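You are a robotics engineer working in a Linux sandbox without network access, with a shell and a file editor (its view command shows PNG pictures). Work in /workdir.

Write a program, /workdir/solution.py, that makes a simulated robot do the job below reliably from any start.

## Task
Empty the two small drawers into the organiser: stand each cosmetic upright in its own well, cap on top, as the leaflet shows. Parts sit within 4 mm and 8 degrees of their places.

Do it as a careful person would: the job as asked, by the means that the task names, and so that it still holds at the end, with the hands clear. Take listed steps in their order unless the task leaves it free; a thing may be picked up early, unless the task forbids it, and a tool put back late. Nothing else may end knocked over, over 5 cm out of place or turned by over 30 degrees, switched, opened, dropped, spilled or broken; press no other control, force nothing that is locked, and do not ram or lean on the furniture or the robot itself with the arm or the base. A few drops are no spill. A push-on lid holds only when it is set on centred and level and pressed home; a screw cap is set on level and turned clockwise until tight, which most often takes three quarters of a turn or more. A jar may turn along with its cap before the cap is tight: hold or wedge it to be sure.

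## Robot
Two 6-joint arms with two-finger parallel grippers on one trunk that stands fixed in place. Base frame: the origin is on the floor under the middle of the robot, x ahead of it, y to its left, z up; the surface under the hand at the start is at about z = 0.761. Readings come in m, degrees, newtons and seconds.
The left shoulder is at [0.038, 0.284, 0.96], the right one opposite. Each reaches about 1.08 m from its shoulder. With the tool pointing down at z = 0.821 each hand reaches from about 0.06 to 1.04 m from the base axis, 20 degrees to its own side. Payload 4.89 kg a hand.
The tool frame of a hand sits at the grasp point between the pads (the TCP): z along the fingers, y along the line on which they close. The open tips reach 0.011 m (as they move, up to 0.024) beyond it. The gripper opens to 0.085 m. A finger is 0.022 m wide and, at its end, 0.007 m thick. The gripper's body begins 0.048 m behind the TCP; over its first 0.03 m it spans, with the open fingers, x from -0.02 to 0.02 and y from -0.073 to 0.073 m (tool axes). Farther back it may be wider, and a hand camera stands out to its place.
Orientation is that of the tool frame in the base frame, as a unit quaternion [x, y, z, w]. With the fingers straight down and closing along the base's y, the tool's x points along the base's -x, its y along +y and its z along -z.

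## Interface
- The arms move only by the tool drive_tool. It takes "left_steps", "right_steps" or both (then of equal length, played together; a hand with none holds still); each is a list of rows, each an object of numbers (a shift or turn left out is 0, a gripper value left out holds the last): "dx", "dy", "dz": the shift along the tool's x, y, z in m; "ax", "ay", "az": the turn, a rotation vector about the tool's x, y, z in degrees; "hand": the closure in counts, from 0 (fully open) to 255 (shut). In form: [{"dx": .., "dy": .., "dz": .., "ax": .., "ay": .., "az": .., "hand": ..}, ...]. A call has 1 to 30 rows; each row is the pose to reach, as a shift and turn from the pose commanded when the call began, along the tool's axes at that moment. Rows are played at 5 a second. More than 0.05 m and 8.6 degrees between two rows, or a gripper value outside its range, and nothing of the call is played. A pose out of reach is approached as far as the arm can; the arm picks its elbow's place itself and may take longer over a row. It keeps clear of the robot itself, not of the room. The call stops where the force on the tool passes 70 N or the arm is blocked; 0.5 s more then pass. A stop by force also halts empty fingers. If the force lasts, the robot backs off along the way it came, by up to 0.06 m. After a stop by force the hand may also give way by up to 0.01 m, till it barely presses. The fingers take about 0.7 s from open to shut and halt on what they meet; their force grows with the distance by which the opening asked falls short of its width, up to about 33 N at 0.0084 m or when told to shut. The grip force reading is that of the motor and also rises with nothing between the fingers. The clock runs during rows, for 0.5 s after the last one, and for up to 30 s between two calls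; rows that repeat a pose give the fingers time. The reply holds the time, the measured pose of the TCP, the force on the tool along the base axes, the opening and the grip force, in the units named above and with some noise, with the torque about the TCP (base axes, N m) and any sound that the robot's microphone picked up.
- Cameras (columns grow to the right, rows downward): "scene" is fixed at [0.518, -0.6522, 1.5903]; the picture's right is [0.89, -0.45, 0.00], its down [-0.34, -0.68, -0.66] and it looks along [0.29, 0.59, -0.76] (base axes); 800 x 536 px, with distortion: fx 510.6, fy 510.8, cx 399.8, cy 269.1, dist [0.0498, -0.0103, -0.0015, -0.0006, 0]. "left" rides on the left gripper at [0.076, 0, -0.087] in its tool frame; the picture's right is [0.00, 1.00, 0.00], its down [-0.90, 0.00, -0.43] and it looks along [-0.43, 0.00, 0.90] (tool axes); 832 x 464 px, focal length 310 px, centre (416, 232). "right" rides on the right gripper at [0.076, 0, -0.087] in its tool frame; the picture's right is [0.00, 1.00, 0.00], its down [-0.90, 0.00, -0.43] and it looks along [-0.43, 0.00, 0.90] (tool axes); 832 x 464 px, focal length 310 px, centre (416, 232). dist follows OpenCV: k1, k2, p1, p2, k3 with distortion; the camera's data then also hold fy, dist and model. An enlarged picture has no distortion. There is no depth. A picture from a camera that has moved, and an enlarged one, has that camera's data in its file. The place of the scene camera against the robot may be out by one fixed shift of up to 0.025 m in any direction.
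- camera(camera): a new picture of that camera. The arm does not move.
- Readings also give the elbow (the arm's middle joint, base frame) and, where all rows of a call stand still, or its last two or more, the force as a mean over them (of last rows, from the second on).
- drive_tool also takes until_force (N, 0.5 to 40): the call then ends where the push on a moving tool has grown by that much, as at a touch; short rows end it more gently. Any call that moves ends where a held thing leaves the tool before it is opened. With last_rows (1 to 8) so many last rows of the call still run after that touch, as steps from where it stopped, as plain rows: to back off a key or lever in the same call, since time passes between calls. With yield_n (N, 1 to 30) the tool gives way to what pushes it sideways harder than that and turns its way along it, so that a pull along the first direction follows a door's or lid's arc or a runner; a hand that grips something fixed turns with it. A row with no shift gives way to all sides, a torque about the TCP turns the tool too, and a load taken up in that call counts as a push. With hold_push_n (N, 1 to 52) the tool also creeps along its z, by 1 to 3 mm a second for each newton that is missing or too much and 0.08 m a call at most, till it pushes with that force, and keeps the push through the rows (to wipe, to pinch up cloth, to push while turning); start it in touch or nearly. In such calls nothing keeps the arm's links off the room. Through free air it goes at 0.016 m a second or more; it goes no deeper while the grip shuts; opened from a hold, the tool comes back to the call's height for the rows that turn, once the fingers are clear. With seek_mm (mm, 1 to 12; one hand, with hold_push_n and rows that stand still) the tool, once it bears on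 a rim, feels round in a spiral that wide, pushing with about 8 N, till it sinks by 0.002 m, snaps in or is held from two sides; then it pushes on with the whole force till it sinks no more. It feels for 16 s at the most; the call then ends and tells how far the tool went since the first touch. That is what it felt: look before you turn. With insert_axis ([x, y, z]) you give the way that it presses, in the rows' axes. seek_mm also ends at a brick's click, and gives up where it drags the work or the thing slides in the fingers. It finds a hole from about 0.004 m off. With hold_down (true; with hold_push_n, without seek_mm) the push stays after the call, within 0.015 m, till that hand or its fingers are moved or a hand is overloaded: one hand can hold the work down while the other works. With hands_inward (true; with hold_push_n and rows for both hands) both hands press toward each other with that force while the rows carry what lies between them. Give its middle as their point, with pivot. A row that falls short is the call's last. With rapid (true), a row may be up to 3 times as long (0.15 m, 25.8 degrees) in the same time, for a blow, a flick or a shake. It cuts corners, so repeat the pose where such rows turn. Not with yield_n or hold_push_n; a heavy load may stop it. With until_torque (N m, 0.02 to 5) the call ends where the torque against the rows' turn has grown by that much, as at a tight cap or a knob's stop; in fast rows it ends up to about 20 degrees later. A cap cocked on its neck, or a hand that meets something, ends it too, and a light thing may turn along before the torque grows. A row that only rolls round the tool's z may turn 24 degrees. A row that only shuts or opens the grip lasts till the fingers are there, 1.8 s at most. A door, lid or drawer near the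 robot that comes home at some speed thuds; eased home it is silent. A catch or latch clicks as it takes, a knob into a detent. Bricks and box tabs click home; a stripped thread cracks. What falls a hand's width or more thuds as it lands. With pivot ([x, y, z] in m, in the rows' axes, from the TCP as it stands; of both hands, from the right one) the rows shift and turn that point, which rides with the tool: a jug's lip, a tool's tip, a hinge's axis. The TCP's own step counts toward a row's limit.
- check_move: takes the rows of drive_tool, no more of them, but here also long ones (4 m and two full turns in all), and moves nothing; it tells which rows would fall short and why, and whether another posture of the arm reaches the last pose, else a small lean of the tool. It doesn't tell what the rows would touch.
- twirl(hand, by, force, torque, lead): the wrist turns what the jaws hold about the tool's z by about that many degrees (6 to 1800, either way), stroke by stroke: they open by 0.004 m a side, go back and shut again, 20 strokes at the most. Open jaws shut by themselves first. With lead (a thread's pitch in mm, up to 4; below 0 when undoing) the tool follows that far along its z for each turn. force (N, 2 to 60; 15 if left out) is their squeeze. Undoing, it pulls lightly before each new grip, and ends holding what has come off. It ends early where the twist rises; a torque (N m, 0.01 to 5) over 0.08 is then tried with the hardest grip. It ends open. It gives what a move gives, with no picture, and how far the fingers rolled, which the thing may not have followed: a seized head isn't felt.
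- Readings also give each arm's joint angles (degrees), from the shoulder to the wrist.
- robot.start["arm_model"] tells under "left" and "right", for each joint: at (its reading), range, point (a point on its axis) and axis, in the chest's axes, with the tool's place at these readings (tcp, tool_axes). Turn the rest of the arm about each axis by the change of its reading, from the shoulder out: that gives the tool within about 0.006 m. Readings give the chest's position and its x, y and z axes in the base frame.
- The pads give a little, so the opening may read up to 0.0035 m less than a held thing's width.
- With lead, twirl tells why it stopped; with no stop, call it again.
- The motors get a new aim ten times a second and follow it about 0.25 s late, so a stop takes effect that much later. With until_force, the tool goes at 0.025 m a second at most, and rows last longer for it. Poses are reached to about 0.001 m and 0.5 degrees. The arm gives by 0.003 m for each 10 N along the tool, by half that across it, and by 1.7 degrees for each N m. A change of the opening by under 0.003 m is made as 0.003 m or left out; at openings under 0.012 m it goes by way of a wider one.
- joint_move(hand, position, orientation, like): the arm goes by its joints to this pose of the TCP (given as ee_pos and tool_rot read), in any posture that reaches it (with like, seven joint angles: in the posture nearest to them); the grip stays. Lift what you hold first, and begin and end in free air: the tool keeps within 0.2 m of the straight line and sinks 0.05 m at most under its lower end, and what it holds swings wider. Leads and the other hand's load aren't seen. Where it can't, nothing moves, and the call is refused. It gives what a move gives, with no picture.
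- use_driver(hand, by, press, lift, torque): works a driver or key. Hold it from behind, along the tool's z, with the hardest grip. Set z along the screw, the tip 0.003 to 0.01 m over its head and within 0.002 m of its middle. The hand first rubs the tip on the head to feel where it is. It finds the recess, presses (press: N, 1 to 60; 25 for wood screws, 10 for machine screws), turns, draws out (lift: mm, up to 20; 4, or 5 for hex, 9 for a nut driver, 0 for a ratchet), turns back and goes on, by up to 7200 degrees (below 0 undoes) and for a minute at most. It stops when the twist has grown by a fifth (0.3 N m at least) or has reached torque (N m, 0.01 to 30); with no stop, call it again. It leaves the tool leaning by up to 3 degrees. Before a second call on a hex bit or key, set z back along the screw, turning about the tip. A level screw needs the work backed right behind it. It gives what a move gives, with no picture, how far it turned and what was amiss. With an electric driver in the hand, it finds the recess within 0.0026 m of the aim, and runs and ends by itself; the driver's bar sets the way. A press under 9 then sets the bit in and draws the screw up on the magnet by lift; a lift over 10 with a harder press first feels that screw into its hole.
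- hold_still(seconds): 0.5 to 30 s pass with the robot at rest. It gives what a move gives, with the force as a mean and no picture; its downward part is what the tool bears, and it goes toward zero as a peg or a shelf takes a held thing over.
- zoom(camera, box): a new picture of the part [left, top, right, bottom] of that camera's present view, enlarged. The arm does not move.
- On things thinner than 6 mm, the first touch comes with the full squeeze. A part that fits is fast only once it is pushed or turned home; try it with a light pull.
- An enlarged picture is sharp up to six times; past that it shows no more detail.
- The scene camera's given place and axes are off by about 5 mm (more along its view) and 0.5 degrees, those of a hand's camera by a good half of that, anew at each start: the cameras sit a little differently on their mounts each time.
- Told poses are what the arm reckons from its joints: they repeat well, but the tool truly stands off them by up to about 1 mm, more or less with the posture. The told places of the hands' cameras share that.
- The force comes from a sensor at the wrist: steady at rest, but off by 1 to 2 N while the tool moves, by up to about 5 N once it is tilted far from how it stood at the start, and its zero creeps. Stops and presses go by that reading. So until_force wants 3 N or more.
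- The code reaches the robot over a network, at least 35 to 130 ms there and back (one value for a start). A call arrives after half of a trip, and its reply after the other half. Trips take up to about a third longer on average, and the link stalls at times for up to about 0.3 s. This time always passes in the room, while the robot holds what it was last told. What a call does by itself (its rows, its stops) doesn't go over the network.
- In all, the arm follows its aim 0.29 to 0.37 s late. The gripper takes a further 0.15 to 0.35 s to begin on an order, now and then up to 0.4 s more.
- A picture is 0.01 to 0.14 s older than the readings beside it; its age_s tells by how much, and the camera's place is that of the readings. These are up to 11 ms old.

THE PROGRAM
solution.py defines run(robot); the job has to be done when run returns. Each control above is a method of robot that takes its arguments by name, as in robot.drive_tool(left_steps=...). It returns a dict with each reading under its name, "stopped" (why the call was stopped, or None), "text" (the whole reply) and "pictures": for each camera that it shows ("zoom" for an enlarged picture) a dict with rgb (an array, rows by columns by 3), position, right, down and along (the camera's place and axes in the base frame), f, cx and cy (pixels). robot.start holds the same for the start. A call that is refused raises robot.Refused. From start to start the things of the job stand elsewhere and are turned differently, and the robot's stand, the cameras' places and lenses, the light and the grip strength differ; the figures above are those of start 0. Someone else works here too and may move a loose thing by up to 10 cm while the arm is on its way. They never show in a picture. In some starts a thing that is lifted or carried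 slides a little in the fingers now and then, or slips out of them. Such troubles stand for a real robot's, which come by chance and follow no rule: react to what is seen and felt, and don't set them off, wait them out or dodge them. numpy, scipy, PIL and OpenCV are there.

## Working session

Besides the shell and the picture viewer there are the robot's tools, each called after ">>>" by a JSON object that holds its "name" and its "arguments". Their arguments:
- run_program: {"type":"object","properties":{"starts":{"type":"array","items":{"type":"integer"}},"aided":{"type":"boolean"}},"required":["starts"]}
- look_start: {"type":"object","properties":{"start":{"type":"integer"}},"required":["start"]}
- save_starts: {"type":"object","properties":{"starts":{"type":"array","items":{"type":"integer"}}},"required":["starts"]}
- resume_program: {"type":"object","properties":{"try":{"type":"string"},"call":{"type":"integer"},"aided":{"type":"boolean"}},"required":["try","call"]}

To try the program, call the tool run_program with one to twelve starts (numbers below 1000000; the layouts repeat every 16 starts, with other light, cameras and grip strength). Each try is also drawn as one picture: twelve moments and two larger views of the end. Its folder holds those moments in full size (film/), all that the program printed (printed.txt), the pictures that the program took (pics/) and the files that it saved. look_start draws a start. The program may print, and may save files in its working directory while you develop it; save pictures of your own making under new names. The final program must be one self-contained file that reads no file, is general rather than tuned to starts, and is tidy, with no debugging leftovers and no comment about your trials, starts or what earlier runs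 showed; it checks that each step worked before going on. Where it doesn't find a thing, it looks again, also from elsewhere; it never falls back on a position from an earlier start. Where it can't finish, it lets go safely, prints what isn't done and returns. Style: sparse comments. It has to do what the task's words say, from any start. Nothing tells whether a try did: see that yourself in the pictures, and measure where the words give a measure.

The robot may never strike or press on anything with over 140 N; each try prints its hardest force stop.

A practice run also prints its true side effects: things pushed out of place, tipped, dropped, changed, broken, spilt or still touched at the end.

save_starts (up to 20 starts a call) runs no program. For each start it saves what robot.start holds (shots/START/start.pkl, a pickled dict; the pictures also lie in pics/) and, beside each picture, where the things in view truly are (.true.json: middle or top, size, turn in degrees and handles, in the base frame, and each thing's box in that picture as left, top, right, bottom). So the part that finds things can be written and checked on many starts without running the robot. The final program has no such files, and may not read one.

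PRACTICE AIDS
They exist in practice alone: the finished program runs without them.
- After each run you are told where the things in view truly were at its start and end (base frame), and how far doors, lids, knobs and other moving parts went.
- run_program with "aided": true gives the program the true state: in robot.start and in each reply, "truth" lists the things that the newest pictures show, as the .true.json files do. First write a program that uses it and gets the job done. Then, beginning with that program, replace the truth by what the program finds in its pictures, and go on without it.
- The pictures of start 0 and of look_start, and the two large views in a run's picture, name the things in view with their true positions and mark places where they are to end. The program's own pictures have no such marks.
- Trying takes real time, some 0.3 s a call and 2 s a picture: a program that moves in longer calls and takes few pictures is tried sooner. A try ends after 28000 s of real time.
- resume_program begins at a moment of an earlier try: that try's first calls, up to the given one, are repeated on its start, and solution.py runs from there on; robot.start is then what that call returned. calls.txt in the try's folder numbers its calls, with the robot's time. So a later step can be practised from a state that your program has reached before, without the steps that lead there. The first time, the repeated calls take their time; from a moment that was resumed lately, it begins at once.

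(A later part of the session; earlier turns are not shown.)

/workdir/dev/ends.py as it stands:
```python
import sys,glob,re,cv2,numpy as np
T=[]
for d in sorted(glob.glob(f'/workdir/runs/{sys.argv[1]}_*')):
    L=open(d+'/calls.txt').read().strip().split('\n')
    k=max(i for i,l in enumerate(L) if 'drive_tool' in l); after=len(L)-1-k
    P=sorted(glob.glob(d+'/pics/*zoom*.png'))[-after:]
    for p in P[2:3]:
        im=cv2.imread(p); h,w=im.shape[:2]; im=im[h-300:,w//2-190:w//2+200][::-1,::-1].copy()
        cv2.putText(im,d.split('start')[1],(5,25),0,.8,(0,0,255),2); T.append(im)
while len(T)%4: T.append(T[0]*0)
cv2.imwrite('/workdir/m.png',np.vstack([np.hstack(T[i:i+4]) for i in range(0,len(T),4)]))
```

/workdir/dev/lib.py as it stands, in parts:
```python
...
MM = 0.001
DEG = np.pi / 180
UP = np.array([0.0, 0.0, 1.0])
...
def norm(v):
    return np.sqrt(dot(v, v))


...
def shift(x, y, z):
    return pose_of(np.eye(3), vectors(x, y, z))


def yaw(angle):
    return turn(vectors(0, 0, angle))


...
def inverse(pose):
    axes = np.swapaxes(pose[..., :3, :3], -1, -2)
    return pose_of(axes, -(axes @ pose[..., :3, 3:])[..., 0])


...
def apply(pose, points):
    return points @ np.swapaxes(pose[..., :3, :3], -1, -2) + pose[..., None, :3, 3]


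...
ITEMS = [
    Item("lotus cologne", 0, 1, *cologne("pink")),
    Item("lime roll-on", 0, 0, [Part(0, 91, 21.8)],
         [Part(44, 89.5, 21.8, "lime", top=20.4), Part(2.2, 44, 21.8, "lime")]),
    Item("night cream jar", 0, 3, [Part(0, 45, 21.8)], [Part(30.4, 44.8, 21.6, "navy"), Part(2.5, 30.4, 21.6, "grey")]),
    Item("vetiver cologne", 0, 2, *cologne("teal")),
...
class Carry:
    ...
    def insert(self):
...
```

>>> {"name": "run_program", "arguments": {"starts": [1002,2018,3011,4008,5012,60014,70009,80005,90015,100006,200001,300013]}}

```text
start 1002: the program ran to its end; ended at 669 s after 380 calls; force stops 0; side effects: none; picture: runs/020_start1002/film.png
truly, at the start (base frame, m): cosmetics organiser middle [0.892, -0.206, 0.789], turned -94.0 degrees; banana lip balm middle [0.738, -0.467, 0.775], turned -90.0 degrees; blueberry lip balm middle [0.781, 0.147, 0.775], turned -97.0 degrees; melon lip balm middle [0.767, 0.002, 0.775], turned -89.0 degrees; brick lipstick middle [0.746, -0.395, 0.775], turned -100.0 degrees; lilac nail varnish middle [0.871, -0.552, 0.805], turned -124.0 degrees; mint nail varnish middle [1.01, 0.007, 0.794], turned 85.0 degrees; apricot nail varnish middle [0.736, -0.543, 0.805], turned -74.0 degrees; musk oil roller middle [0.777, 0.072, 0.776], turned -93.0 degrees; lime roll-on middle [0.878, -0.478, 0.811], turned -124.0 degrees; lotus cologne middle [0.867, -0.402, 0.775], turned -92.0 degrees; vetiver cologne middle [0.895, -0.009, 0.775], turned -96.0 degrees; night cream jar middle [0.895, 0.072, 0.788], turned -165.0 degrees; small drawer middle [0.828, 0.071, 0.784], turned -94.0 degrees; small drawer middle [0.792, -0.472, 0.784], turned -94.0 degrees
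truly, at the end (base frame, m): cosmetics organiser middle [0.892, -0.206, 0.789], turned -94.0 degrees; banana lip balm middle [0.844, -0.121, 0.804], turned -90.0 degrees; blueberry lip balm middle [0.839, -0.175, 0.804], turned -67.0 degrees; melon lip balm middle [0.836, -0.23, 0.804], turned -90.0 degrees; brick lipstick middle [0.833, -0.283, 0.799], turned -82.0 degrees; lilac nail varnish middle [0.898, -0.126, 0.82], turned -104.0 degrees; mint nail varnish middle [0.894, -0.179, 0.82], turned 69.0 degrees; apricot nail varnish middle [0.89, -0.234, 0.82], turned -43.0 degrees; musk oil roller middle [0.887, -0.287, 0.814], turned -83.0 degrees; lime roll-on middle [0.951, -0.129, 0.841], turned -65.0 degrees; lotus cologne middle [0.947, -0.183, 0.845], turned -93.0 degrees; vetiver cologne middle [0.944, -0.237, 0.845], turned -95.0 degrees; night cream jar middle [0.941, -0.29, 0.818], turned 77.0 degrees; small drawer middle [0.828, 0.071, 0.784], turned -94.0 degrees; small drawer middle [0.792, -0.472, 0.784], turned -94.0 degrees; grey work board middle [0.814, -0.201, 0.758], turned -94.0 degrees
truly, parts that move: upper vanity chest drawer slides from 0 (shut) to 150 (open) mm: 0 at the start, 0 to 0 on the way, 0 at the end; lower vanity chest drawer slides from 0 (shut) to 150 (open) mm: 0 at the start, 0 to 0 on the way, 0 at the end
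night cream jar: it has left the fingers

start 2018: the program ran to its end; ended at 705 s after 419 calls; force stops 0; side effects: none; picture: runs/020_start2018/film.png
truly, at the start (base frame, m): cosmetics organiser middle [0.901, -0.146, 0.802], turned -90.0 degrees; banana lip balm middle [0.763, -0.415, 0.788], turned -86.0 degrees; blueberry lip balm middle [0.77, 0.201, 0.788], turned -93.0 degrees; melon lip balm middle [0.764, 0.054, 0.788], turned -85.0 degrees; brick lipstick middle [0.766, -0.343, 0.788], turned -96.0 degrees; lilac nail varnish middle [0.9, -0.493, 0.818], turned -120.0 degrees; mint nail varnish middle [1.058, 0.019, 0.779], turned -59.0 degrees; apricot nail varnish middle [0.765, -0.492, 0.818], turned -70.0 degrees; musk oil roller middle [0.77, 0.125, 0.79], turned -89.0 degrees; lime roll-on middle [0.903, -0.418, 0.825], turned -120.0 degrees; lotus cologne middle [0.887, -0.343, 0.788], turned -88.0 degrees; vetiver cologne middle [0.893, 0.051, 0.788], turned -92.0 degrees; night cream jar middle [0.921, 0.17, 0.802], turned -7.0 degrees; small drawer middle [0.817, -0.417, 0.797], turned -90.0 degrees; grey work board middle [0.823, -0.145, 0.771], turned -90.0 degrees; small drawer middle [0.821, 0.127, 0.797], turned -90.0 degrees
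truly, at the end (base frame, m): cosmetics organiser middle [0.901, -0.146, 0.802], turned -90.0 degrees; banana lip balm middle [0.848, -0.064, 0.817], turned -87.0 degrees; blueberry lip balm middle [0.847, -0.118, 0.817], turned -50.0 degrees; melon lip balm middle [0.847, -0.173, 0.817], turned -86.0 degrees; brick lipstick middle [0.846, -0.226, 0.812], turned -79.0 degrees; lilac nail varnish middle [0.903, -0.065, 0.833], turned -105.0 degrees; mint nail varnish middle [0.902, -0.119, 0.833], turned -136.0 degrees; apricot nail varnish middle [0.902, -0.173, 0.833], turned -38.0 degrees; musk oil roller middle [0.901, -0.226, 0.827], turned -80.0 degrees; lime roll-on middle [0.956, -0.065, 0.855], turned -50.0 degrees; lotus cologne middle [0.956, -0.118, 0.859], turned -90.0 degrees; vetiver cologne middle [0.956, -0.174, 0.859], turned -92.0 degrees; night cream jar middle [0.954, -0.227, 0.832], turned -30.0 degrees; small drawer middle [0.817, -0.417, 0.797], turned -90.0 degrees; small drawer middle [0.821, 0.127, 0.797], turned -90.0 degrees; face wash tube cap middle [0.896, -0.6, 0.8], turned 88.0 degrees
truly, parts that move: upper vanity chest drawer slides from 0 (shut) to 150 (open) mm: 0 at the start, 0 to 0 on the way, 0 at the end; lower vanity chest drawer slides from 0 (shut) to 150 (open) mm: 0 at the start, 0 to 0 on the way, 0 at the end
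night cream jar: it has left the fingers
night cream jar: the fingers did not close on it squarely

start 3011: the program ran to its end; ended at 592 s after 389 calls; force stops 0; side effects: none; picture: runs/020_start3011/film.png
truly, at the start (base frame, m): cosmetics organiser middle [0.87, -0.127, 0.792], turned -89.0 degrees; banana lip balm middle [0.74, -0.4, 0.778], turned -85.0 degrees; blueberry lip balm middle [0.728, 0.215, 0.778], turned -92.0 degrees; melon lip balm middle [0.728, 0.068, 0.778], turned -84.0 degrees; brick lipstick middle [0.741, -0.329, 0.778], turned -95.0 degrees; lilac nail varnish middle [0.88, -0.474, 0.808], turned -119.0 degrees; mint nail varnish middle [0.971, 0.187, 0.797], turned -17.0 degrees; apricot nail varnish middle [0.745, -0.477, 0.808], turned -69.0 degrees; musk oil roller middle [0.731, 0.14, 0.78], turned -88.0 degrees; lime roll-on middle [0.88, -0.399, 0.814], turned -119.0 degrees; lotus cologne middle [0.862, -0.325, 0.778], turned -87.0 degrees; vetiver cologne middle [0.856, 0.069, 0.778], turned -91.0 degrees; night cream jar middle [0.889, 0.166, 0.792], turned 116.0 degrees; small drawer middle [0.782, 0.143, 0.787], turned -89.0 degrees; grey work board middle [0.792, -0.129, 0.761], turned -89.0 degrees
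truly, at the end (base frame, m): cosmetics organiser middle [0.87, -0.127, 0.792], turned -89.0 degrees; banana lip balm middle [0.814, -0.047, 0.807], turned -84.0 degrees; blueberry lip balm middle [0.815, -0.103, 0.807], turned -107.0 degrees; melon lip balm middle [0.816, -0.156, 0.807], turned 135.0 degrees; brick lipstick middle [0.818, -0.21, 0.802], turned -78.0 degrees; lilac nail varnish middle [0.868, -0.046, 0.823], turned -113.0 degrees; mint nail varnish middle [0.87, -0.1, 0.823], turned -45.0 degrees; apricot nail varnish middle [0.87, -0.154, 0.823], turned -29.0 degrees; musk oil roller middle [0.872, -0.209, 0.817], turned -109.0 degrees; lime roll-on middle [0.922, -0.044, 0.844], turned -51.0 degrees; lotus cologne middle [0.924, -0.099, 0.849], turned -89.0 degrees; vetiver cologne middle [0.924, -0.153, 0.849], turned -88.0 degrees; night cream jar middle [0.926, -0.207, 0.822], turned 79.0 degrees; small drawer middle [0.782, 0.143, 0.787], turned -89.0 degrees; small drawer middle [0.794, -0.401, 0.787], turned -89.0 degrees; grey work board middle [0.792, -0.129, 0.761], turned -89.0 degrees
truly, parts that move: upper vanity chest drawer slides from 0 (shut) to 150 (open) mm: 0 at the start, 0 to 0 on the way, 0 at the end; lower vanity chest drawer slides from 0 (shut) to 150 (open) mm: 0 at the start, 0 to 0 on the way, 0 at the end
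night cream jar: it has left the fingers

start 4008: the program ran to its end; ended at 627 s after 365 calls; force stops 0; side effects: none; picture: runs/020_start4008/film.png
truly, at the start (base frame, m): cosmetics organiser middle [0.891, -0.216, 0.786], turned -93.0 degrees; banana lip balm middle [0.743, -0.479, 0.772], turned -89.0 degrees; blueberry lip balm middle [0.773, 0.135, 0.772], turned -96.0 degrees; melon lip balm middle [0.762, -0.011, 0.772], turned -88.0 degrees; brick lipstick middle [0.749, -0.408, 0.772], turned -99.0 degrees; lilac nail varnish middle [0.877, -0.562, 0.802], turned -123.0 degrees; mint nail varnish middle [0.981, 0.044, 0.797], turned -146.0 degrees; apricot nail varnish middle [0.742, -0.556, 0.802], turned -73.0 degrees; musk oil roller middle [0.771, 0.06, 0.774], turned -92.0 degrees; lime roll-on middle [0.883, -0.488, 0.808], turned -123.0 degrees; lotus cologne middle [0.87, -0.412, 0.772], turned -91.0 degrees; vetiver cologne middle [0.89, -0.019, 0.772], turned -95.0 degrees; night cream jar middle [0.881, 0.087, 0.785], turned -130.0 degrees; small drawer middle [0.822, 0.06, 0.781], turned -93.0 degrees; small drawer middle [0.797, -0.484, 0.781], turned -93.0 degrees; grey work board middle [0.813, -0.212, 0.755], turned -93.0 degrees
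truly, at the end (base frame, m): cosmetics organiser middle [0.891, -0.216, 0.786], turned -93.0 degrees; banana lip balm middle [0.841, -0.132, 0.801], turned -103.0 degrees; blueberry lip balm middle [0.839, -0.186, 0.801], turned -66.0 degrees; melon lip balm middle [0.837, -0.241, 0.801], turned -104.0 degrees; brick lipstick middle [0.833, -0.294, 0.796], turned -81.0 degrees; lilac nail varnish middle [0.895, -0.135, 0.817], turned -107.0 degrees; mint nail varnish middle [0.893, -0.189, 0.817], turned -173.0 degrees; apricot nail varnish middle [0.89, -0.243, 0.817], turned -59.0 degrees; musk oil roller middle [0.888, -0.297, 0.811], turned -85.0 degrees; lime roll-on middle [0.949, -0.137, 0.838], turned -50.0 degrees; lotus cologne middle [0.947, -0.192, 0.843], turned -93.0 degrees; vetiver cologne middle [0.945, -0.246, 0.843], turned -93.0 degrees; night cream jar middle [0.941, -0.299, 0.815], turned -171.0 degrees; small drawer middle [0.797, -0.484, 0.781], turned -93.0 degrees; small drawer middle [0.822, 0.06, 0.781], turned -93.0 degrees; face wash tube cap middle [0.869, -0.669, 0.784], turned 85.0 degrees
truly, parts that move: upper vanity chest drawer slides from 0 (shut) to 150 (open) mm: 0 at the start, 0 to 0 on the way, 0 at the end; lower vanity chest drawer slides from 0 (shut) to 150 (open) mm: 0 at the start, 0 to 0 on the way, 0 at the end

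start 5012: the program ran to its end; ended at 512 s after 317 calls; force stops 0; side effects: none; picture: runs/020_start5012/film.png
truly, at the start (base frame, m): cosmetics organiser middle [0.88, -0.067, 0.793], turned -89.0 degrees; banana lip balm middle [0.75, -0.34, 0.779], turned -85.0 degrees; blueberry lip balm middle [0.738, 0.275, 0.779], turned -92.0 degrees; melon lip balm middle [0.737, 0.129, 0.779], turned -84.0 degrees; brick lipstick middle [0.752, -0.269, 0.779], turned -95.0 degrees; lilac nail varnish middle [0.89, -0.414, 0.809], turned -119.0 degrees; mint nail varnish middle [0.891, 0.243, 0.809], turned -11.0 degrees; apricot nail varnish middle [0.755, -0.417, 0.809], turned -69.0 degrees; musk oil roller middle [0.74, 0.2, 0.781], turned -88.0 degrees; lime roll-on middle [0.89, -0.339, 0.815], turned -119.0 degrees; lotus cologne middle [0.873, -0.264, 0.779], turned -87.0 degrees; vetiver cologne middle [0.865, 0.13, 0.779], turned -91.0 degrees; night cream jar middle [0.966, 0.278, 0.785], turned 26.0 degrees; small drawer middle [0.804, -0.341, 0.788], turned -89.0 degrees; small drawer middle [0.791, 0.203, 0.788], turned -89.0 degrees
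truly, at the end (base frame, m): cosmetics organiser middle [0.88, -0.067, 0.793], turned -89.0 degrees; banana lip balm middle [0.825, 0.014, 0.808], turned -85.0 degrees; blueberry lip balm middle [0.825, -0.042, 0.808], turned -107.0 degrees; melon lip balm middle [0.826, -0.096, 0.808], turned -115.0 degrees; brick lipstick middle [0.827, -0.149, 0.803], turned -77.0 degrees; lilac nail varnish middle [0.878, 0.015, 0.824], turned -116.0 degrees; mint nail varnish middle [0.878, -0.04, 0.824], turned -36.0 degrees; apricot nail varnish middle [0.88, -0.093, 0.824], turned -36.0 degrees; musk oil roller middle [0.883, -0.148, 0.818], turned -107.0 degrees; lime roll-on middle [0.932, 0.016, 0.845], turned -56.0 degrees; lotus cologne middle [0.933, -0.038, 0.849], turned -88.0 degrees; vetiver cologne middle [0.935, -0.092, 0.849], turned -90.0 degrees; night cream jar middle [0.936, -0.147, 0.822], turned 4.0 degrees; small drawer middle [0.791, 0.203, 0.788], turned -89.0 degrees; small drawer middle [0.804, -0.341, 0.788], turned -89.0 degrees; face wash tube cap middle [0.896, -0.532, 0.791], turned 89.0 degrees
truly, parts that move: upper vanity chest drawer slides from 0 (shut) to 150 (open) mm: 0 at the start, 0 to 0 on the way, 0 at the end
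vetiver cologne: it has left the fingers

start 60014: the program ran to its end; ended at 568 s after 349 calls; force stops 0; side effects: none; picture: runs/020_start60014/film.png
truly, at the start (base frame, m): cosmetics organiser middle [0.895, -0.114, 0.8], turned -93.0 degrees; banana lip balm middle [0.746, -0.377, 0.786], turned -89.0 degrees; blueberry lip balm middle [0.779, 0.237, 0.786], turned -96.0 degrees; melon lip balm middle [0.768, 0.091, 0.786], turned -88.0 degrees; brick lipstick middle [0.752, -0.306, 0.786], turned -99.0 degrees; lilac nail varnish middle [0.88, -0.461, 0.816], turned -123.0 degrees; mint nail varnish middle [0.88, 0.144, 0.816], turned -154.0 degrees; apricot nail varnish middle [0.745, -0.454, 0.816], turned -73.0 degrees; musk oil roller middle [0.776, 0.162, 0.787], turned -92.0 degrees; lime roll-on middle [0.885, -0.386, 0.822], turned -123.0 degrees; lotus cologne middle [0.873, -0.31, 0.786], turned -91.0 degrees; vetiver cologne middle [0.896, 0.083, 0.786], turned -95.0 degrees; night cream jar middle [1.014, 0.189, 0.791], turned 0.0 degrees; small drawer middle [0.8, -0.382, 0.795], turned -93.0 degrees; grey work board middle [0.818, -0.11, 0.769], turned -93.0 degrees; small drawer middle [0.827, 0.162, 0.795], turned -93.0 degrees
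truly, at the end (base frame, m): cosmetics organiser middle [0.895, -0.114, 0.8], turned -93.0 degrees; banana lip balm middle [0.846, -0.03, 0.815], turned -89.0 degrees; blueberry lip balm middle [0.843, -0.084, 0.815], turned -97.0 degrees; melon lip balm middle [0.84, -0.138, 0.815], turned -179.0 degrees; brick lipstick middle [0.837, -0.192, 0.81], turned -82.0 degrees; lilac nail varnish middle [0.9, -0.034, 0.831], turned -109.0 degrees; mint nail varnish middle [0.896, -0.086, 0.831], turned -179.0 degrees; apricot nail varnish middle [0.893, -0.141, 0.831], turned -44.0 degrees; musk oil roller middle [0.891, -0.195, 0.825], turned -82.0 degrees; lime roll-on middle [0.953, -0.036, 0.852], turned -65.0 degrees; lotus cologne middle [0.951, -0.09, 0.856], turned -93.0 degrees; vetiver cologne middle [0.948, -0.143, 0.856], turned -94.0 degrees; night cream jar middle [0.946, -0.198, 0.829], turned -27.0 degrees; small drawer middle [0.8, -0.382, 0.795], turned -93.0 degrees; small drawer middle [0.827, 0.162, 0.795], turned -93.0 degrees; grey work board middle [0.818, -0.11, 0.769], turned -93.0 degrees
truly, parts that move: upper vanity chest drawer slides from 0 (shut) to 150 (open) mm: 0 at the start, 0 to 0 on the way, 0 at the end
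melon lip balm: the fingers did not close on it squarely

start 70009: the program ran to its end; ended at 571 s after 321 calls; force stops 0; side effects: none; picture: runs/020_start70009/film.png
truly, at the start (base frame, m): cosmetics organiser middle [0.888, -0.052, 0.789], turned -85.0 degrees; banana lip balm middle [0.778, -0.334, 0.776], turned -81.0 degrees; blueberry lip balm middle [0.721, 0.279, 0.776], turned -88.0 degrees; melon lip balm middle [0.731, 0.132, 0.776], turned -80.0 degrees; brick lipstick middle [0.774, -0.263, 0.776], turned -91.0 degrees; lilac nail varnish middle [0.922, -0.398, 0.805], turned -115.0 degrees; mint nail varnish middle [0.861, 0.253, 0.805], turned 58.0 degrees; apricot nail varnish middle [0.788, -0.41, 0.805], turned -65.0 degrees; musk oil roller middle [0.73, 0.204, 0.777], turned -84.0 degrees; lime roll-on middle [0.917, -0.323, 0.812], turned -115.0 degrees; lotus cologne middle [0.894, -0.25, 0.775], turned -83.0 degrees; vetiver cologne middle [0.859, 0.143, 0.775], turned -87.0 degrees; night cream jar middle [0.957, 0.222, 0.782], turned -82.0 degrees; small drawer middle [0.78, 0.211, 0.784], turned -85.0 degrees
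truly, at the end (base frame, m): cosmetics organiser middle [0.888, -0.052, 0.789], turned -85.0 degrees; banana lip balm middle [0.825, 0.023, 0.805], turned -81.0 degrees; blueberry lip balm middle [0.832, -0.031, 0.805], turned -103.0 degrees; melon lip balm middle [0.836, -0.086, 0.805], turned -110.0 degrees; brick lipstick middle [0.841, -0.138, 0.8], turned -73.0 degrees; lilac nail varnish middle [0.879, 0.028, 0.82], turned -95.0 degrees; mint nail varnish middle [0.886, -0.025, 0.82], turned 35.0 degrees; apricot nail varnish middle [0.89, -0.08, 0.82], turned -33.0 degrees; musk oil roller middle [0.896, -0.133, 0.815], turned -104.0 degrees; lime roll-on middle [0.933, 0.033, 0.842], turned -39.0 degrees; lotus cologne middle [0.94, -0.021, 0.846], turned -85.0 degrees; vetiver cologne middle [0.945, -0.075, 0.846], turned -85.0 degrees; night cream jar middle [0.949, -0.128, 0.819], turned -113.0 degrees; small drawer middle [0.832, -0.331, 0.784], turned -85.0 degrees; small drawer middle [0.78, 0.211, 0.784], turned -85.0 degrees; grey work board middle [0.81, -0.06, 0.758], turned -85.0 degrees
truly, parts that move: upper vanity chest drawer slides from 0 (shut) to 150 (open) mm: 0 at the start, 0 to 0 on the way, 0 at the end

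start 80005: the program ran to its end; ended at 527 s after 316 calls; force stops 0; side effects: none; picture: runs/020_start80005/film.png
truly, at the start (base frame, m): cosmetics organiser middle [0.856, -0.143, 0.8], turned -95.0 degrees; banana lip balm middle [0.696, -0.4, 0.786], turned -91.0 degrees; blueberry lip balm middle [0.754, 0.213, 0.786], turned -98.0 degrees; melon lip balm middle [0.737, 0.068, 0.786], turned -90.0 degrees; brick lipstick middle [0.705, -0.329, 0.786], turned -101.0 degrees; lilac nail varnish middle [0.826, -0.489, 0.816], turned -125.0 degrees; mint nail varnish middle [0.875, 0.208, 0.816], turned 149.0 degrees; apricot nail varnish middle [0.692, -0.476, 0.816], turned -75.0 degrees; musk oil roller middle [0.749, 0.138, 0.788], turned -94.0 degrees; lime roll-on middle [0.835, -0.414, 0.822], turned -125.0 degrees; lotus cologne middle [0.826, -0.338, 0.786], turned -93.0 degrees; vetiver cologne middle [0.864, 0.054, 0.786], turned -97.0 degrees; night cream jar middle [0.991, 0.07, 0.788], turned 123.0 degrees; small drawer middle [0.749, -0.406, 0.795], turned -95.0 degrees; grey work board middle [0.778, -0.136, 0.769], turned -95.0 degrees; small drawer middle [0.799, 0.135, 0.795], turned -95.0 degrees
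truly, at the end (base frame, m): cosmetics organiser middle [0.856, -0.143, 0.8], turned -95.0 degrees; banana lip balm middle [0.81, -0.057, 0.815], turned -91.0 degrees; blueberry lip balm middle [0.804, -0.112, 0.815], turned -99.0 degrees; melon lip balm middle [0.8, -0.165, 0.815], turned -92.0 degrees; brick lipstick middle [0.795, -0.219, 0.81], turned -84.0 degrees; lilac nail varnish middle [0.863, -0.063, 0.831], turned -112.0 degrees; mint nail varnish middle [0.859, -0.116, 0.831], turned 124.0 degrees; apricot nail varnish middle [0.853, -0.171, 0.831], turned -46.0 degrees; musk oil roller middle [0.849, -0.224, 0.825], turned -82.0 degrees; lime roll-on middle [0.917, -0.067, 0.852], turned -58.0 degrees; lotus cologne middle [0.912, -0.122, 0.857], turned -95.0 degrees; vetiver cologne middle [0.908, -0.176, 0.857], turned -96.0 degrees; night cream jar middle [0.903, -0.228, 0.829], turned 96.0 degrees; small drawer middle [0.799, 0.135, 0.795], turned -95.0 degrees; small drawer middle [0.749, -0.406, 0.795], turned -95.0 degrees; face wash tube cap middle [0.823, -0.599, 0.798], turned 83.0 degrees
truly, parts that move: upper vanity chest drawer slides from 0 (shut) to 150 (open) mm: 0 at the start, 0 to 0 on the way, 0 at the end; lower vanity chest drawer slides from 0 (shut) to 150 (open) mm: 0 at the start, 0 to 0 on the way, 0 at the end

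start 90015: the program ran to its end; ended at 546 s after 324 calls; force stops 0; side effects: none; picture: runs/020_start90015/film.png
truly, at the start (base frame, m): cosmetics organiser middle [0.866, -0.178, 0.797], turned -92.0 degrees; banana lip balm middle [0.72, -0.443, 0.783], turned -88.0 degrees; blueberry lip balm middle [0.745, 0.172, 0.783], turned -95.0 degrees; melon lip balm middle [0.735, 0.026, 0.783], turned -87.0 degrees; brick lipstick middle [0.726, -0.372, 0.783], turned -98.0 degrees; lilac nail varnish middle [0.855, -0.525, 0.813], turned -122.0 degrees; mint nail varnish middle [0.869, 0.163, 0.813], turned -129.0 degrees; apricot nail varnish middle [0.72, -0.52, 0.813], turned -72.0 degrees; musk oil roller middle [0.743, 0.096, 0.785], turned -91.0 degrees; lime roll-on middle [0.86, -0.45, 0.819], turned -122.0 degrees; lotus cologne middle [0.847, -0.375, 0.783], turned -90.0 degrees; vetiver cologne middle [0.863, 0.019, 0.783], turned -94.0 degrees; night cream jar middle [0.981, 0.027, 0.785], turned -160.0 degrees; small drawer middle [0.774, -0.447, 0.792], turned -92.0 degrees; small drawer middle [0.794, 0.097, 0.792], turned -92.0 degrees; grey work board middle [0.788, -0.175, 0.766], turned -92.0 degrees
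truly, at the end (base frame, m): cosmetics organiser middle [0.866, -0.178, 0.797], turned -92.0 degrees; banana lip balm middle [0.815, -0.096, 0.812], turned -88.0 degrees; blueberry lip balm middle [0.813, -0.149, 0.812], turned -111.0 degrees; melon lip balm middle [0.811, -0.203, 0.812], turned -88.0 degrees; brick lipstick middle [0.81, -0.258, 0.807], turned -81.0 degrees; lilac nail varnish middle [0.87, -0.097, 0.828], turned -112.0 degrees; mint nail varnish middle [0.867, -0.15, 0.828], turned -158.0 degrees; apricot nail varnish middle [0.865, -0.205, 0.828], turned -40.0 degrees; musk oil roller middle [0.863, -0.26, 0.822], turned -96.0 degrees; lime roll-on middle [0.923, -0.1, 0.849], turned -50.0 degrees; lotus cologne middle [0.921, -0.153, 0.854], turned -92.0 degrees; vetiver cologne middle [0.92, -0.206, 0.854], turned -92.0 degrees; night cream jar middle [0.917, -0.261, 0.826], turned 170.0 degrees; small drawer middle [0.774, -0.447, 0.792], turned -92.0 degrees; small drawer middle [0.794, 0.097, 0.792], turned -92.0 degrees; face wash tube cap middle [0.861, -0.641, 0.795], turned 86.0 degrees
truly, parts that move: upper vanity chest drawer slides from 0 (shut) to 150 (open) mm: 0 at the start, 0 to 0 on the way, 0 at the end; lower vanity chest drawer slides from 0 (shut) to 150 (open) mm: 0 at the start, 0 to 0 on the way, 0 at the end

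start 100006: the program ran to its end; ended at 528 s after 323 calls; force stops 0; side effects: none; picture: runs/020_start100006/film.png
truly, at the start (base frame, m): cosmetics organiser middle [0.887, 0.002, 0.789], turned -85.0 degrees; banana lip balm middle [0.776, -0.279, 0.775], turned -81.0 degrees; blueberry lip balm middle [0.722, 0.334, 0.775], turned -88.0 degrees; melon lip balm middle [0.732, 0.188, 0.775], turned -80.0 degrees; brick lipstick middle [0.773, -0.208, 0.775], turned -91.0 degrees; lilac nail varnish middle [0.921, -0.343, 0.805], turned -115.0 degrees; mint nail varnish middle [0.809, 0.371, 0.805], turned 14.0 degrees; apricot nail varnish middle [0.786, -0.355, 0.805], turned -65.0 degrees; musk oil roller middle [0.73, 0.259, 0.777], turned -84.0 degrees; lime roll-on middle [0.916, -0.268, 0.812], turned -115.0 degrees; lotus cologne middle [0.893, -0.195, 0.775], turned -83.0 degrees; vetiver cologne middle [0.859, 0.198, 0.775], turned -87.0 degrees; night cream jar middle [0.88, 0.356, 0.789], turned 64.0 degrees; small drawer middle [0.781, 0.266, 0.784], turned -85.0 degrees; small drawer middle [0.83, -0.276, 0.784], turned -85.0 degrees
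truly, at the end (base frame, m): cosmetics organiser middle [0.887, 0.002, 0.789], turned -85.0 degrees; banana lip balm middle [0.826, 0.079, 0.804], turned -81.0 degrees; blueberry lip balm middle [0.831, 0.025, 0.804], turned -105.0 degrees; melon lip balm middle [0.836, -0.029, 0.804], turned -112.0 degrees; brick lipstick middle [0.841, -0.083, 0.799], turned -74.0 degrees; lilac nail varnish middle [0.881, 0.083, 0.82], turned -111.0 degrees; mint nail varnish middle [0.884, 0.029, 0.82], turned -13.0 degrees; apricot nail varnish middle [0.889, -0.024, 0.82], turned -43.0 degrees; musk oil roller middle [0.894, -0.079, 0.814], turned -103.0 degrees; lime roll-on middle [0.934, 0.088, 0.842], turned -125.0 degrees; lotus cologne middle [0.94, 0.034, 0.846], turned -85.0 degrees; vetiver cologne middle [0.943, -0.019, 0.846], turned -85.0 degrees; night cream jar middle [0.949, -0.074, 0.819], turned 78.0 degrees; small drawer middle [0.781, 0.266, 0.784], turned -85.0 degrees; small drawer middle [0.83, -0.276, 0.784], turned -85.0 degrees; grey work board middle [0.81, -0.005, 0.758], turned -85.0 degrees
truly, parts that move: upper vanity chest drawer slides from 0 (shut) to 150 (open) mm: 0 at the start, 0 to 0 on the way, 0 at the end

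start 200001: the program ran to its end; ended at 513 s after 294 calls; force stops 0; side effects: none; picture: runs/020_start200001/film.png
truly, at the start (base frame, m): cosmetics organiser middle [0.916, -0.074, 0.79], turned -85.0 degrees; banana lip balm middle [0.806, -0.356, 0.776], turned -81.0 degrees; blueberry lip balm middle [0.751, 0.257, 0.776], turned -88.0 degrees; melon lip balm middle [0.761, 0.111, 0.776], turned -80.0 degrees; brick lipstick middle [0.802, -0.285, 0.776], turned -91.0 degrees; lilac nail varnish middle [0.95, -0.42, 0.806], turned -115.0 degrees; mint nail varnish middle [0.848, 0.206, 0.806], turned -69.0 degrees; apricot nail varnish middle [0.816, -0.432, 0.806], turned -65.0 degrees; musk oil roller middle [0.759, 0.182, 0.778], turned -84.0 degrees; lime roll-on middle [0.945, -0.345, 0.812], turned -115.0 degrees; lotus cologne middle [0.923, -0.272, 0.776], turned -83.0 degrees; vetiver cologne middle [0.888, 0.121, 0.776], turned -87.0 degrees; night cream jar middle [0.885, 0.271, 0.79], turned -40.0 degrees; small drawer middle [0.81, 0.189, 0.785], turned -85.0 degrees
truly, at the end (base frame, m): cosmetics organiser middle [0.916, -0.074, 0.79], turned -85.0 degrees; banana lip balm middle [0.855, 0.001, 0.805], turned -79.0 degrees; blueberry lip balm middle [0.86, -0.051, 0.805], turned -103.0 degrees; melon lip balm middle [0.865, -0.107, 0.805], turned -81.0 degrees; brick lipstick middle [0.87, -0.16, 0.8], turned -73.0 degrees; lilac nail varnish middle [0.909, 0.006, 0.821], turned -108.0 degrees; mint nail varnish middle [0.913, -0.048, 0.821], turned -92.0 degrees; apricot nail varnish middle [0.919, -0.102, 0.821], turned -55.0 degrees; musk oil roller middle [0.924, -0.156, 0.815], turned -104.0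 degrees; lime roll-on middle [0.963, 0.011, 0.842], turned -99.0 degrees; lotus cologne middle [0.968, -0.043, 0.847], turned -85.0 degrees; vetiver cologne middle [0.974, -0.097, 0.847], turned -85.0 degrees; night cream jar middle [0.978, -0.15, 0.82], turned -18.0 degrees; small drawer middle [0.86, -0.353, 0.785], turned -85.0 degrees; small drawer middle [0.81, 0.189, 0.785], turned -85.0 degrees; face wash tube cap middle [0.957, -0.527, 0.788], turned 93.0 degrees
truly, parts that move: upper vanity chest drawer slides from 0 (shut) to 150 (open) mm: 0 at the start, 0 to 0 on the way, 0 at the end

start 300013: the program ran to its end; ended at 538 s after 329 calls; force stops 0; side effects: none; picture: runs/020_start300013/film.png
truly, at the start (base frame, m): cosmetics organiser middle [0.902, -0.081, 0.801], turned -92.0 degrees; banana lip balm middle [0.758, -0.347, 0.788], turned -88.0 degrees; blueberry lip balm middle [0.779, 0.268, 0.788], turned -95.0 degrees; melon lip balm middle [0.771, 0.122, 0.788], turned -87.0 degrees; brick lipstick middle [0.763, -0.276, 0.787], turned -98.0 degrees; lilac nail varnish middle [0.893, -0.428, 0.817], turned -122.0 degrees; mint nail varnish middle [0.916, 0.16, 0.817], turned -12.0 degrees; apricot nail varnish middle [0.758, -0.424, 0.817], turned -72.0 degrees; musk oil roller middle [0.778, 0.193, 0.789], turned -91.0 degrees; lime roll-on middle [0.898, -0.353, 0.824], turned -122.0 degrees; lotus cologne middle [0.884, -0.278, 0.787], turned -90.0 degrees; vetiver cologne middle [0.899, 0.116, 0.787], turned -94.0 degrees; night cream jar middle [0.879, 0.259, 0.801], turned 54.0 degrees; small drawer middle [0.829, 0.193, 0.796], turned -92.0 degrees; small drawer middle [0.812, -0.351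, 0.796], turned -92.0 degrees
truly, at the end (base frame, m): cosmetics organiser middle [0.903, -0.081, 0.801], turned -92.0 degrees; banana lip balm middle [0.852, 0.002, 0.817], turned -88.0 degrees; blueberry lip balm middle [0.85, -0.053, 0.817], turned -95.0 degrees; melon lip balm middle [0.848, -0.107, 0.817], turned -88.0 degrees; brick lipstick middle [0.847, -0.16, 0.812], turned -80.0 degrees; lilac nail varnish middle [0.906, -0.001, 0.832], turned -110.0 degrees; mint nail varnish middle [0.903, -0.055, 0.832], turned -15.0 degrees; apricot nail varnish middle [0.902, -0.108, 0.832], turned -50.0 degrees; musk oil roller middle [0.901, -0.162, 0.827], turned -81.0 degrees; lime roll-on middle [0.961, -0.002, 0.854], turned -132.0 degrees; lotus cologne middle [0.959, -0.055, 0.858], turned -91.0 degrees; vetiver cologne middle [0.957, -0.111, 0.858], turned -93.0 degrees; night cream jar middle [0.955, -0.164, 0.831], turned 25.0 degrees; small drawer middle [0.812, -0.351, 0.796], turned -92.0 degrees; small drawer middle [0.829, 0.193, 0.796], turned -92.0 degrees; face wash tube cap middle [0.891, -0.539, 0.799], turned 86.0 degrees
truly, parts that move: upper vanity chest drawer slides from 0 (shut) to 150 (open) mm: 0 at the start, 0 to 0 on the way, 0 at the end
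```

```bash
cd /workdir; cmp solution.py runs/020_start1002/solution.py && echo "solution.py unchanged"
for d in runs/020_*; do echo "$d: $(cat $d/printed.txt | tr '\n' '|')"; done
python3 dev/ends.py 020
cat > dev/meas.py <<'E'
import sys; sys.path.insert(0,'/workdir/dev')
from lib import *
order="banana blueberry melon brick lilac mint apricot musk lime lotus vetiver night".split()
R={
1002:"892 -206 789 -94 844 -121 804 839 -175 804 836 -230 804 833 -283 799 898 -126 820 894 -179 820 890 -234 820 887 -287 814 951 -129 841 947 -183 845 944 -237 845 941 -290 818",
2018:"901 -146 802 -90 848 -64 817 847 -118 817 847 -173 817 846 -226 812 903 -65 833 902 -119 833 902 -173 833 901 -226 827 956 -65 855 956 -118 859 956 -174 859 954 -227 832",
3011:"870 -127 792 -89 814 -47 807 815 -103 807 816 -156 807 818 -210 802 868 -46 823 870 -100 823 870 -154 823 872 -209 817 922 -44 844 924 -99 849 924 -153 849 926 -207 822",
4008:"891 -216 786 -93 841 -132 801 839 -186 801 837 -241 801 833 -294 796 895 -135 817 893 -189 817 890 -243 817 888 -297 811 949 -137 838 947 -192 843 945 -246 843 941 -299 815",
5012:"880 -67 793 -89 825 14 808 825 -42 808 826 -96 808 827 -149 803 878 15 824 878 -40 824 880 -93 824 883 -148 818 932 16 845 933 -38 849 935 -92 849 936 -147 822",
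60014:"895 -114 800 -93 846 -30 815 843 -84 815 840 -138 815 837 -192 810 900 -34 831 896 -86 831 893 -141 831 891 -195 825 953 -36 852 951 -90 856 948 -143 856 946 -198 829",
70009:"888 -52 789 -85 825 23 805 832 -31 805 836 -86 805 841 -138 800 879 28 820 886 -25 820 890 -80 820 896 -133 815 933 33 842 940 -21 846 945 -75 846 949 -128 819",
80005:"856 -143 800 -95 810 -57 815 804 -112 815 800 -165 815 795 -219 810 863 -63 831 859 -116 831 853 -171 831 849 -224 825 917 -67 852 912 -122 857 908 -176 857 903 -228 829",
90015:"866 -178 797 -92 815 -96 812 813 -149 812 811 -203 812 810 -258 807 870 -97 828 867 -150 828 865 -205 828 863 -260 822 923 -100 849 921 -153 854 920 -206 854 917 -261 826",
100006:"887 2 789 -85 826 79 804 831 25 804 836 -29 804 841 -83 799 881 83 820 884 29 820 889 -24 820 894 -79 814 934 88 842 940 34 846 943 -19 846 949 -74 819",
200001:"916 -74 790 -85 855 1 805 860 -51 805 865 -107 805 870 -160 800 909 6 821 913 -48 821 919 -102 821 924 -156 815 963 11 842 968 -43 847 974 -97 847 978 -150 820",
300013:"903 -81 801 -92 852 2 817 850 -53 817 848 -107 817 847 -160 812 906 -1 832 903 -55 832 902 -108 832 901 -162 827 961 -2 854 959 -55 858 957 -111 858 955 -164 831"}
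its=[next(i for i in ITEMS if i.name.startswith(n)) for n in order]
for s,t in R.items():
    v=np.array(t.split(),float); org=shift(*(v[:3]*MM-[0,0,.028]))@yaw((v[3]+90)*DEG)
    e=(apply(inverse(org),v[4:].reshape(-1,3)*MM)-[i.well+UP*i.length/2 for i in its])/MM
    print(s,'worst sideways %.1f mm, worst height %.1f mm'%(norm(e[:,:2]).max(),np.abs(e[:,2]).max()))
E
python3 dev/meas.py
```

```text
solution.py unchanged
runs/020_start100006: 
runs/020_start1002: night cream jar: it has left the fingers|
runs/020_start200001: 
runs/020_start2018: night cream jar: it has left the fingers|night cream jar: the fingers did not close on it squarely|
runs/020_start300013: 
runs/020_start3011: night cream jar: it has left the fingers|
runs/020_start4008: 
runs/020_start5012: vetiver cologne: it has left the fingers|
runs/020_start60014: melon lip balm: the fingers did not close on it squarely|
runs/020_start70009: 
runs/020_start80005: 
runs/020_start90015: 
1002 worst sideways 1.1 mm, worst height 0.5 mm
2018 worst sideways 2.0 mm, worst height 0.5 mm
3011 worst sideways 2.1 mm, worst height 0.5 mm
4008 worst sideways 1.6 mm, worst height 0.5 mm
5012 worst sideways 1.6 mm, worst height 0.5 mm
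60014 worst sideways 1.3 mm, worst height 0.5 mm
70009 worst sideways 2.5 mm, worst height 1.0 mm
80005 worst sideways 1.5 mm, worst height 0.5 mm
90015 worst sideways 1.3 mm, worst height 0.5 mm
100006 worst sideways 1.6 mm, worst height 0.5 mm
200001 worst sideways 2.0 mm, worst height 0.5 mm
300013 worst sideways 1.5 mm, worst height 1.0 mm
```

View /workdir/m.png

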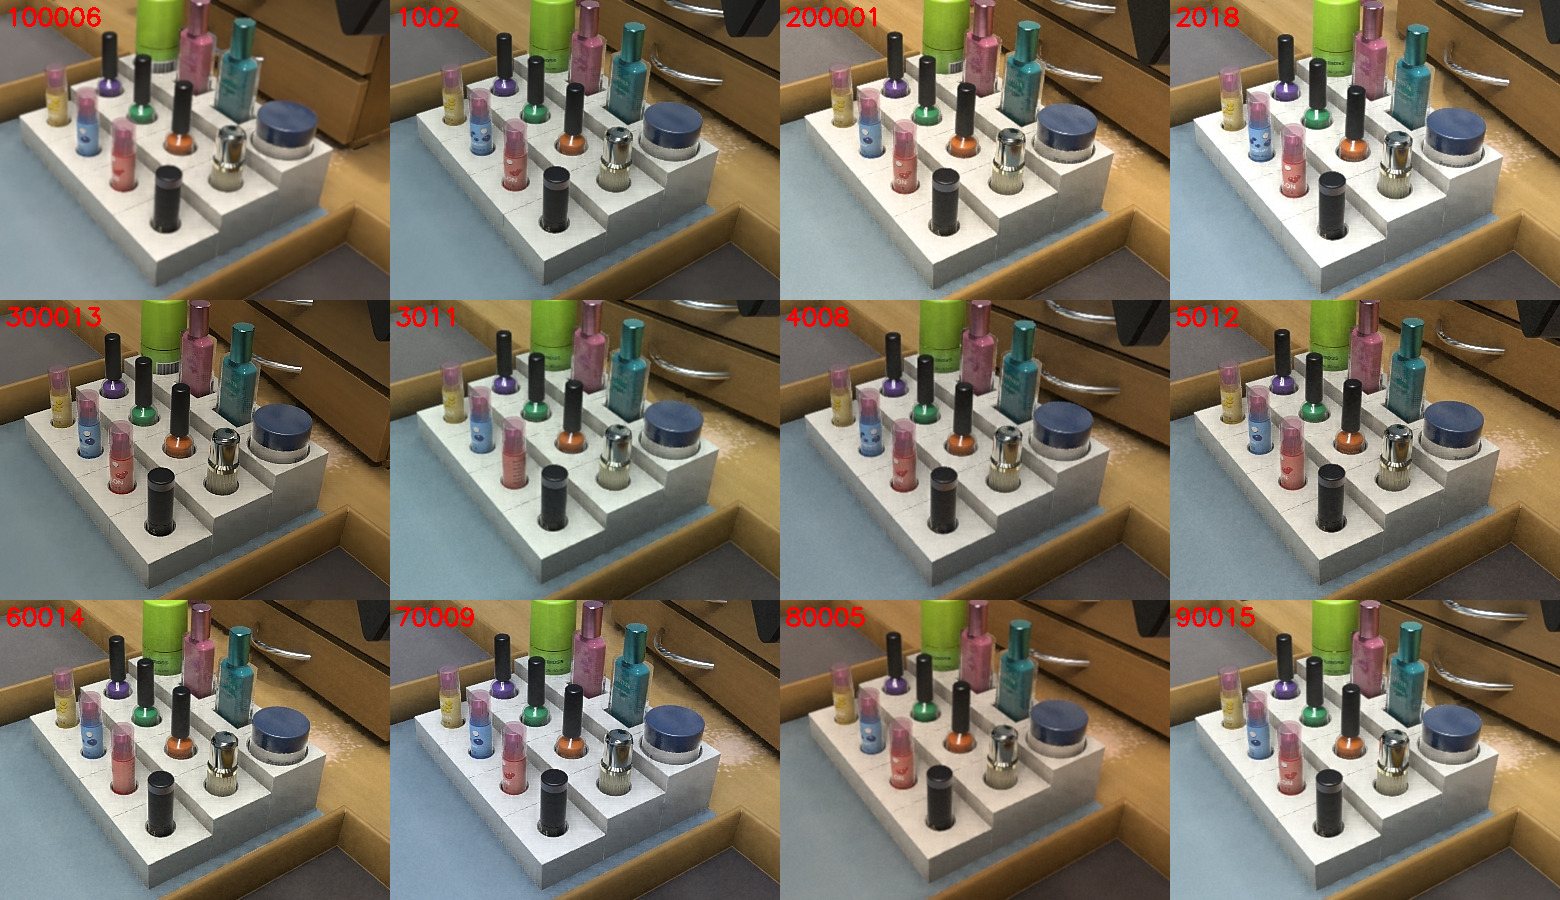

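```bash
cd /workdir && for s in 1002 2018 3011 5012; do echo == $s; awk '$2>125 && $2<265' runs/020_start$s/calls.txt | awk '{ if ($4=="zoom") printf "z"; else printf " %s(%.1f)", $1, $2-p; p=$2 }'; echo; done; echo == 60014; awk '$2>490' runs/020_start60014/calls.txt | awk '{ if ($4=="zoom") printf "z"; else printf " %s(%.1f)", $1, $2-p; p=$2 }'; echo; ls runs/020_start1002/pics | grep -vc zoom; grep -c zoom runs/020_start1002/calls.txt; ls runs/020_start1002/pics | grep -c 'zoom.png'
```

```text
== 1002
 69(125.6) 70(4.3)zzz 74(6.4) 75(1.6) 76(2.2)zzz 80(4.3)zz 83(4.4) 84(1.7) 85(2.2) 86(4.4)zzz 90(6.5) 91(1.5) 92(2.1)zzz 96(5.2) 97(2.8)zz 100(4.3) 101(1.7) 102(2.1) 103(3.8)zz 106(3.6) 107(1.7) 108(2.4) 109(3.8) 110(2.9)zzz 114(4.5) 115(2.0) 116(2.3) 117(1.5) 118(2.1) 119(2.5)zzzzzzzzz 129(5.4)zzz 133(4.6) 134(2.0) 135(2.1) 136(5.6)zzz 140(6.4) 141(1.7) 142(2.4)zzz 146(4.8) 147(2.8)zz
== 2018
 69(127.9)zzz 73(6.6) 74(1.6) 75(2.2)zzz 79(4.2)zzz 83(4.7) 84(1.9) 85(2.2) 86(4.5)zzz 90(6.6) 91(1.8) 92(2.1)zzz 96(5.3) 97(2.9)zz 100(4.3) 101(1.9) 102(2.4) 103(2.1) 104(2.8)zzzzzzzzz 114(2.8)z 116(2.5)zz 119(3.4)zz 122(4.3) 123(2.0) 124(2.1) 125(4.2)zzz 129(3.9) 130(2.0) 131(2.1) 132(3.4) 133(3.2)zzz 137(4.4) 138(1.8) 139(2.1) 140(2.2) 141(3.2)zzzzzzzzz 151(3.8)zzz 155(4.6) 156(1.7) 157(2.3) 158(3.4)zz
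== 3011
 77(125.3) 78(2.7)zzzz 83(4.7) 84(1.7) 85(2.1) 86(4.5)zzz 90(6.5) 91(1.7) 92(2.1)zzz 96(4.2)zzz 100(4.6) 101(1.9) 102(2.1) 103(4.4)zzz 107(6.1) 108(1.7) 109(2.1)zzz 113(4.5) 114(2.8)zzz 118(4.5) 119(1.7) 120(1.6) 121(2.3) 122(2.5)zzzzzzzzz 132(2.5)z 134(2.6)zzzzzzzz 143(4.5)zzz 147(4.5) 148(1.9) 149(2.3) 150(4.6)zzz 154(6.5) 155(1.5) 156(2.3)zzz 160(5.8)zzz 164(5.2) 165(1.9) 166(2.1) 167(3.3)zzz 171(4.2)
== 5012
 65(127.2) 66(1.7) 67(2.3)zzz 71(4.5)zzz 75(4.6) 76(1.9) 77(2.1) 78(4.4)zzz 82(6.8) 83(1.6) 84(2.3)zzz 88(4.4) 89(3.1)zzz 93(4.5) 94(1.7) 95(2.1) 96(5.9)zz 99(5.9) 100(1.7) 101(2.1)zzz 105(6.0)zzz 109(5.1) 110(1.7) 111(2.1) 112(2.8) 113(2.3) 114(2.9)zzzzzzzzz 124(4.9)zz 127(4.7) 128(1.7) 129(2.1) 130(4.5)zzz 134(6.8) 135(1.5) 136(2.1)zzz 140(4.8) 141(2.7)zz 144(4.4) 145(1.9) 146(2.3)
== 60014
 269(490.7)zzzzzzzzz 279(2.6)z 281(2.5)zz 284(6.3)zzz 288(4.5) 289(1.8) 290(2.1) 291(3.1)zzz 295(4.0) 296(1.7) 297(2.1) 298(3.7) 299(4.7)zz 302(4.3) 303(1.9) 304(2.2) 305(5.1)zz 308(6.5) 309(1.6) 310(2.3)zzz 314(3.2)zzzzzzzzzzzzzzzzzzzzzzzzzzzzzzzzzzz
6
196
196
```

```bash
cd /workdir && cat > dev/ev.py <<'E'
import glob,cv2,numpy as np
def pic(s,c):
    d=f'/workdir/runs/020_start{s}'; Z=[int(l.split()[0]) for l in open(d+'/calls.txt') if 'zoom' in l]
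    im=cv2.resize(cv2.imread(sorted(glob.glob(d+'/pics/*zoom.png'))[Z.index(c)]),(312,190),interpolation=cv2.INTER_AREA)
    cv2.putText(im,f'{s}:{c}',(4,18),0,.55,(0,0,255),2); return im
Z=[int(l.split()[0]) for l in open('/workdir/runs/020_start60014/calls.txt') if 'zoom' in l]; b=[z for z in Z if z<269][-2:]
rows=[(1002,(111,113,126,127,128)),(2018,(99,111,136,148,150)),(3011,(115,116,129,133,135)),(5012,(106,107,121,122,123)),(60014,(*b,276,277,280))]
cv2.imwrite('/workdir/m.png',np.vstack([np.hstack([pic(s,c) for c in C]) for s,C in rows]))
E
python3 dev/ev.py
```

```text
(no output)
```

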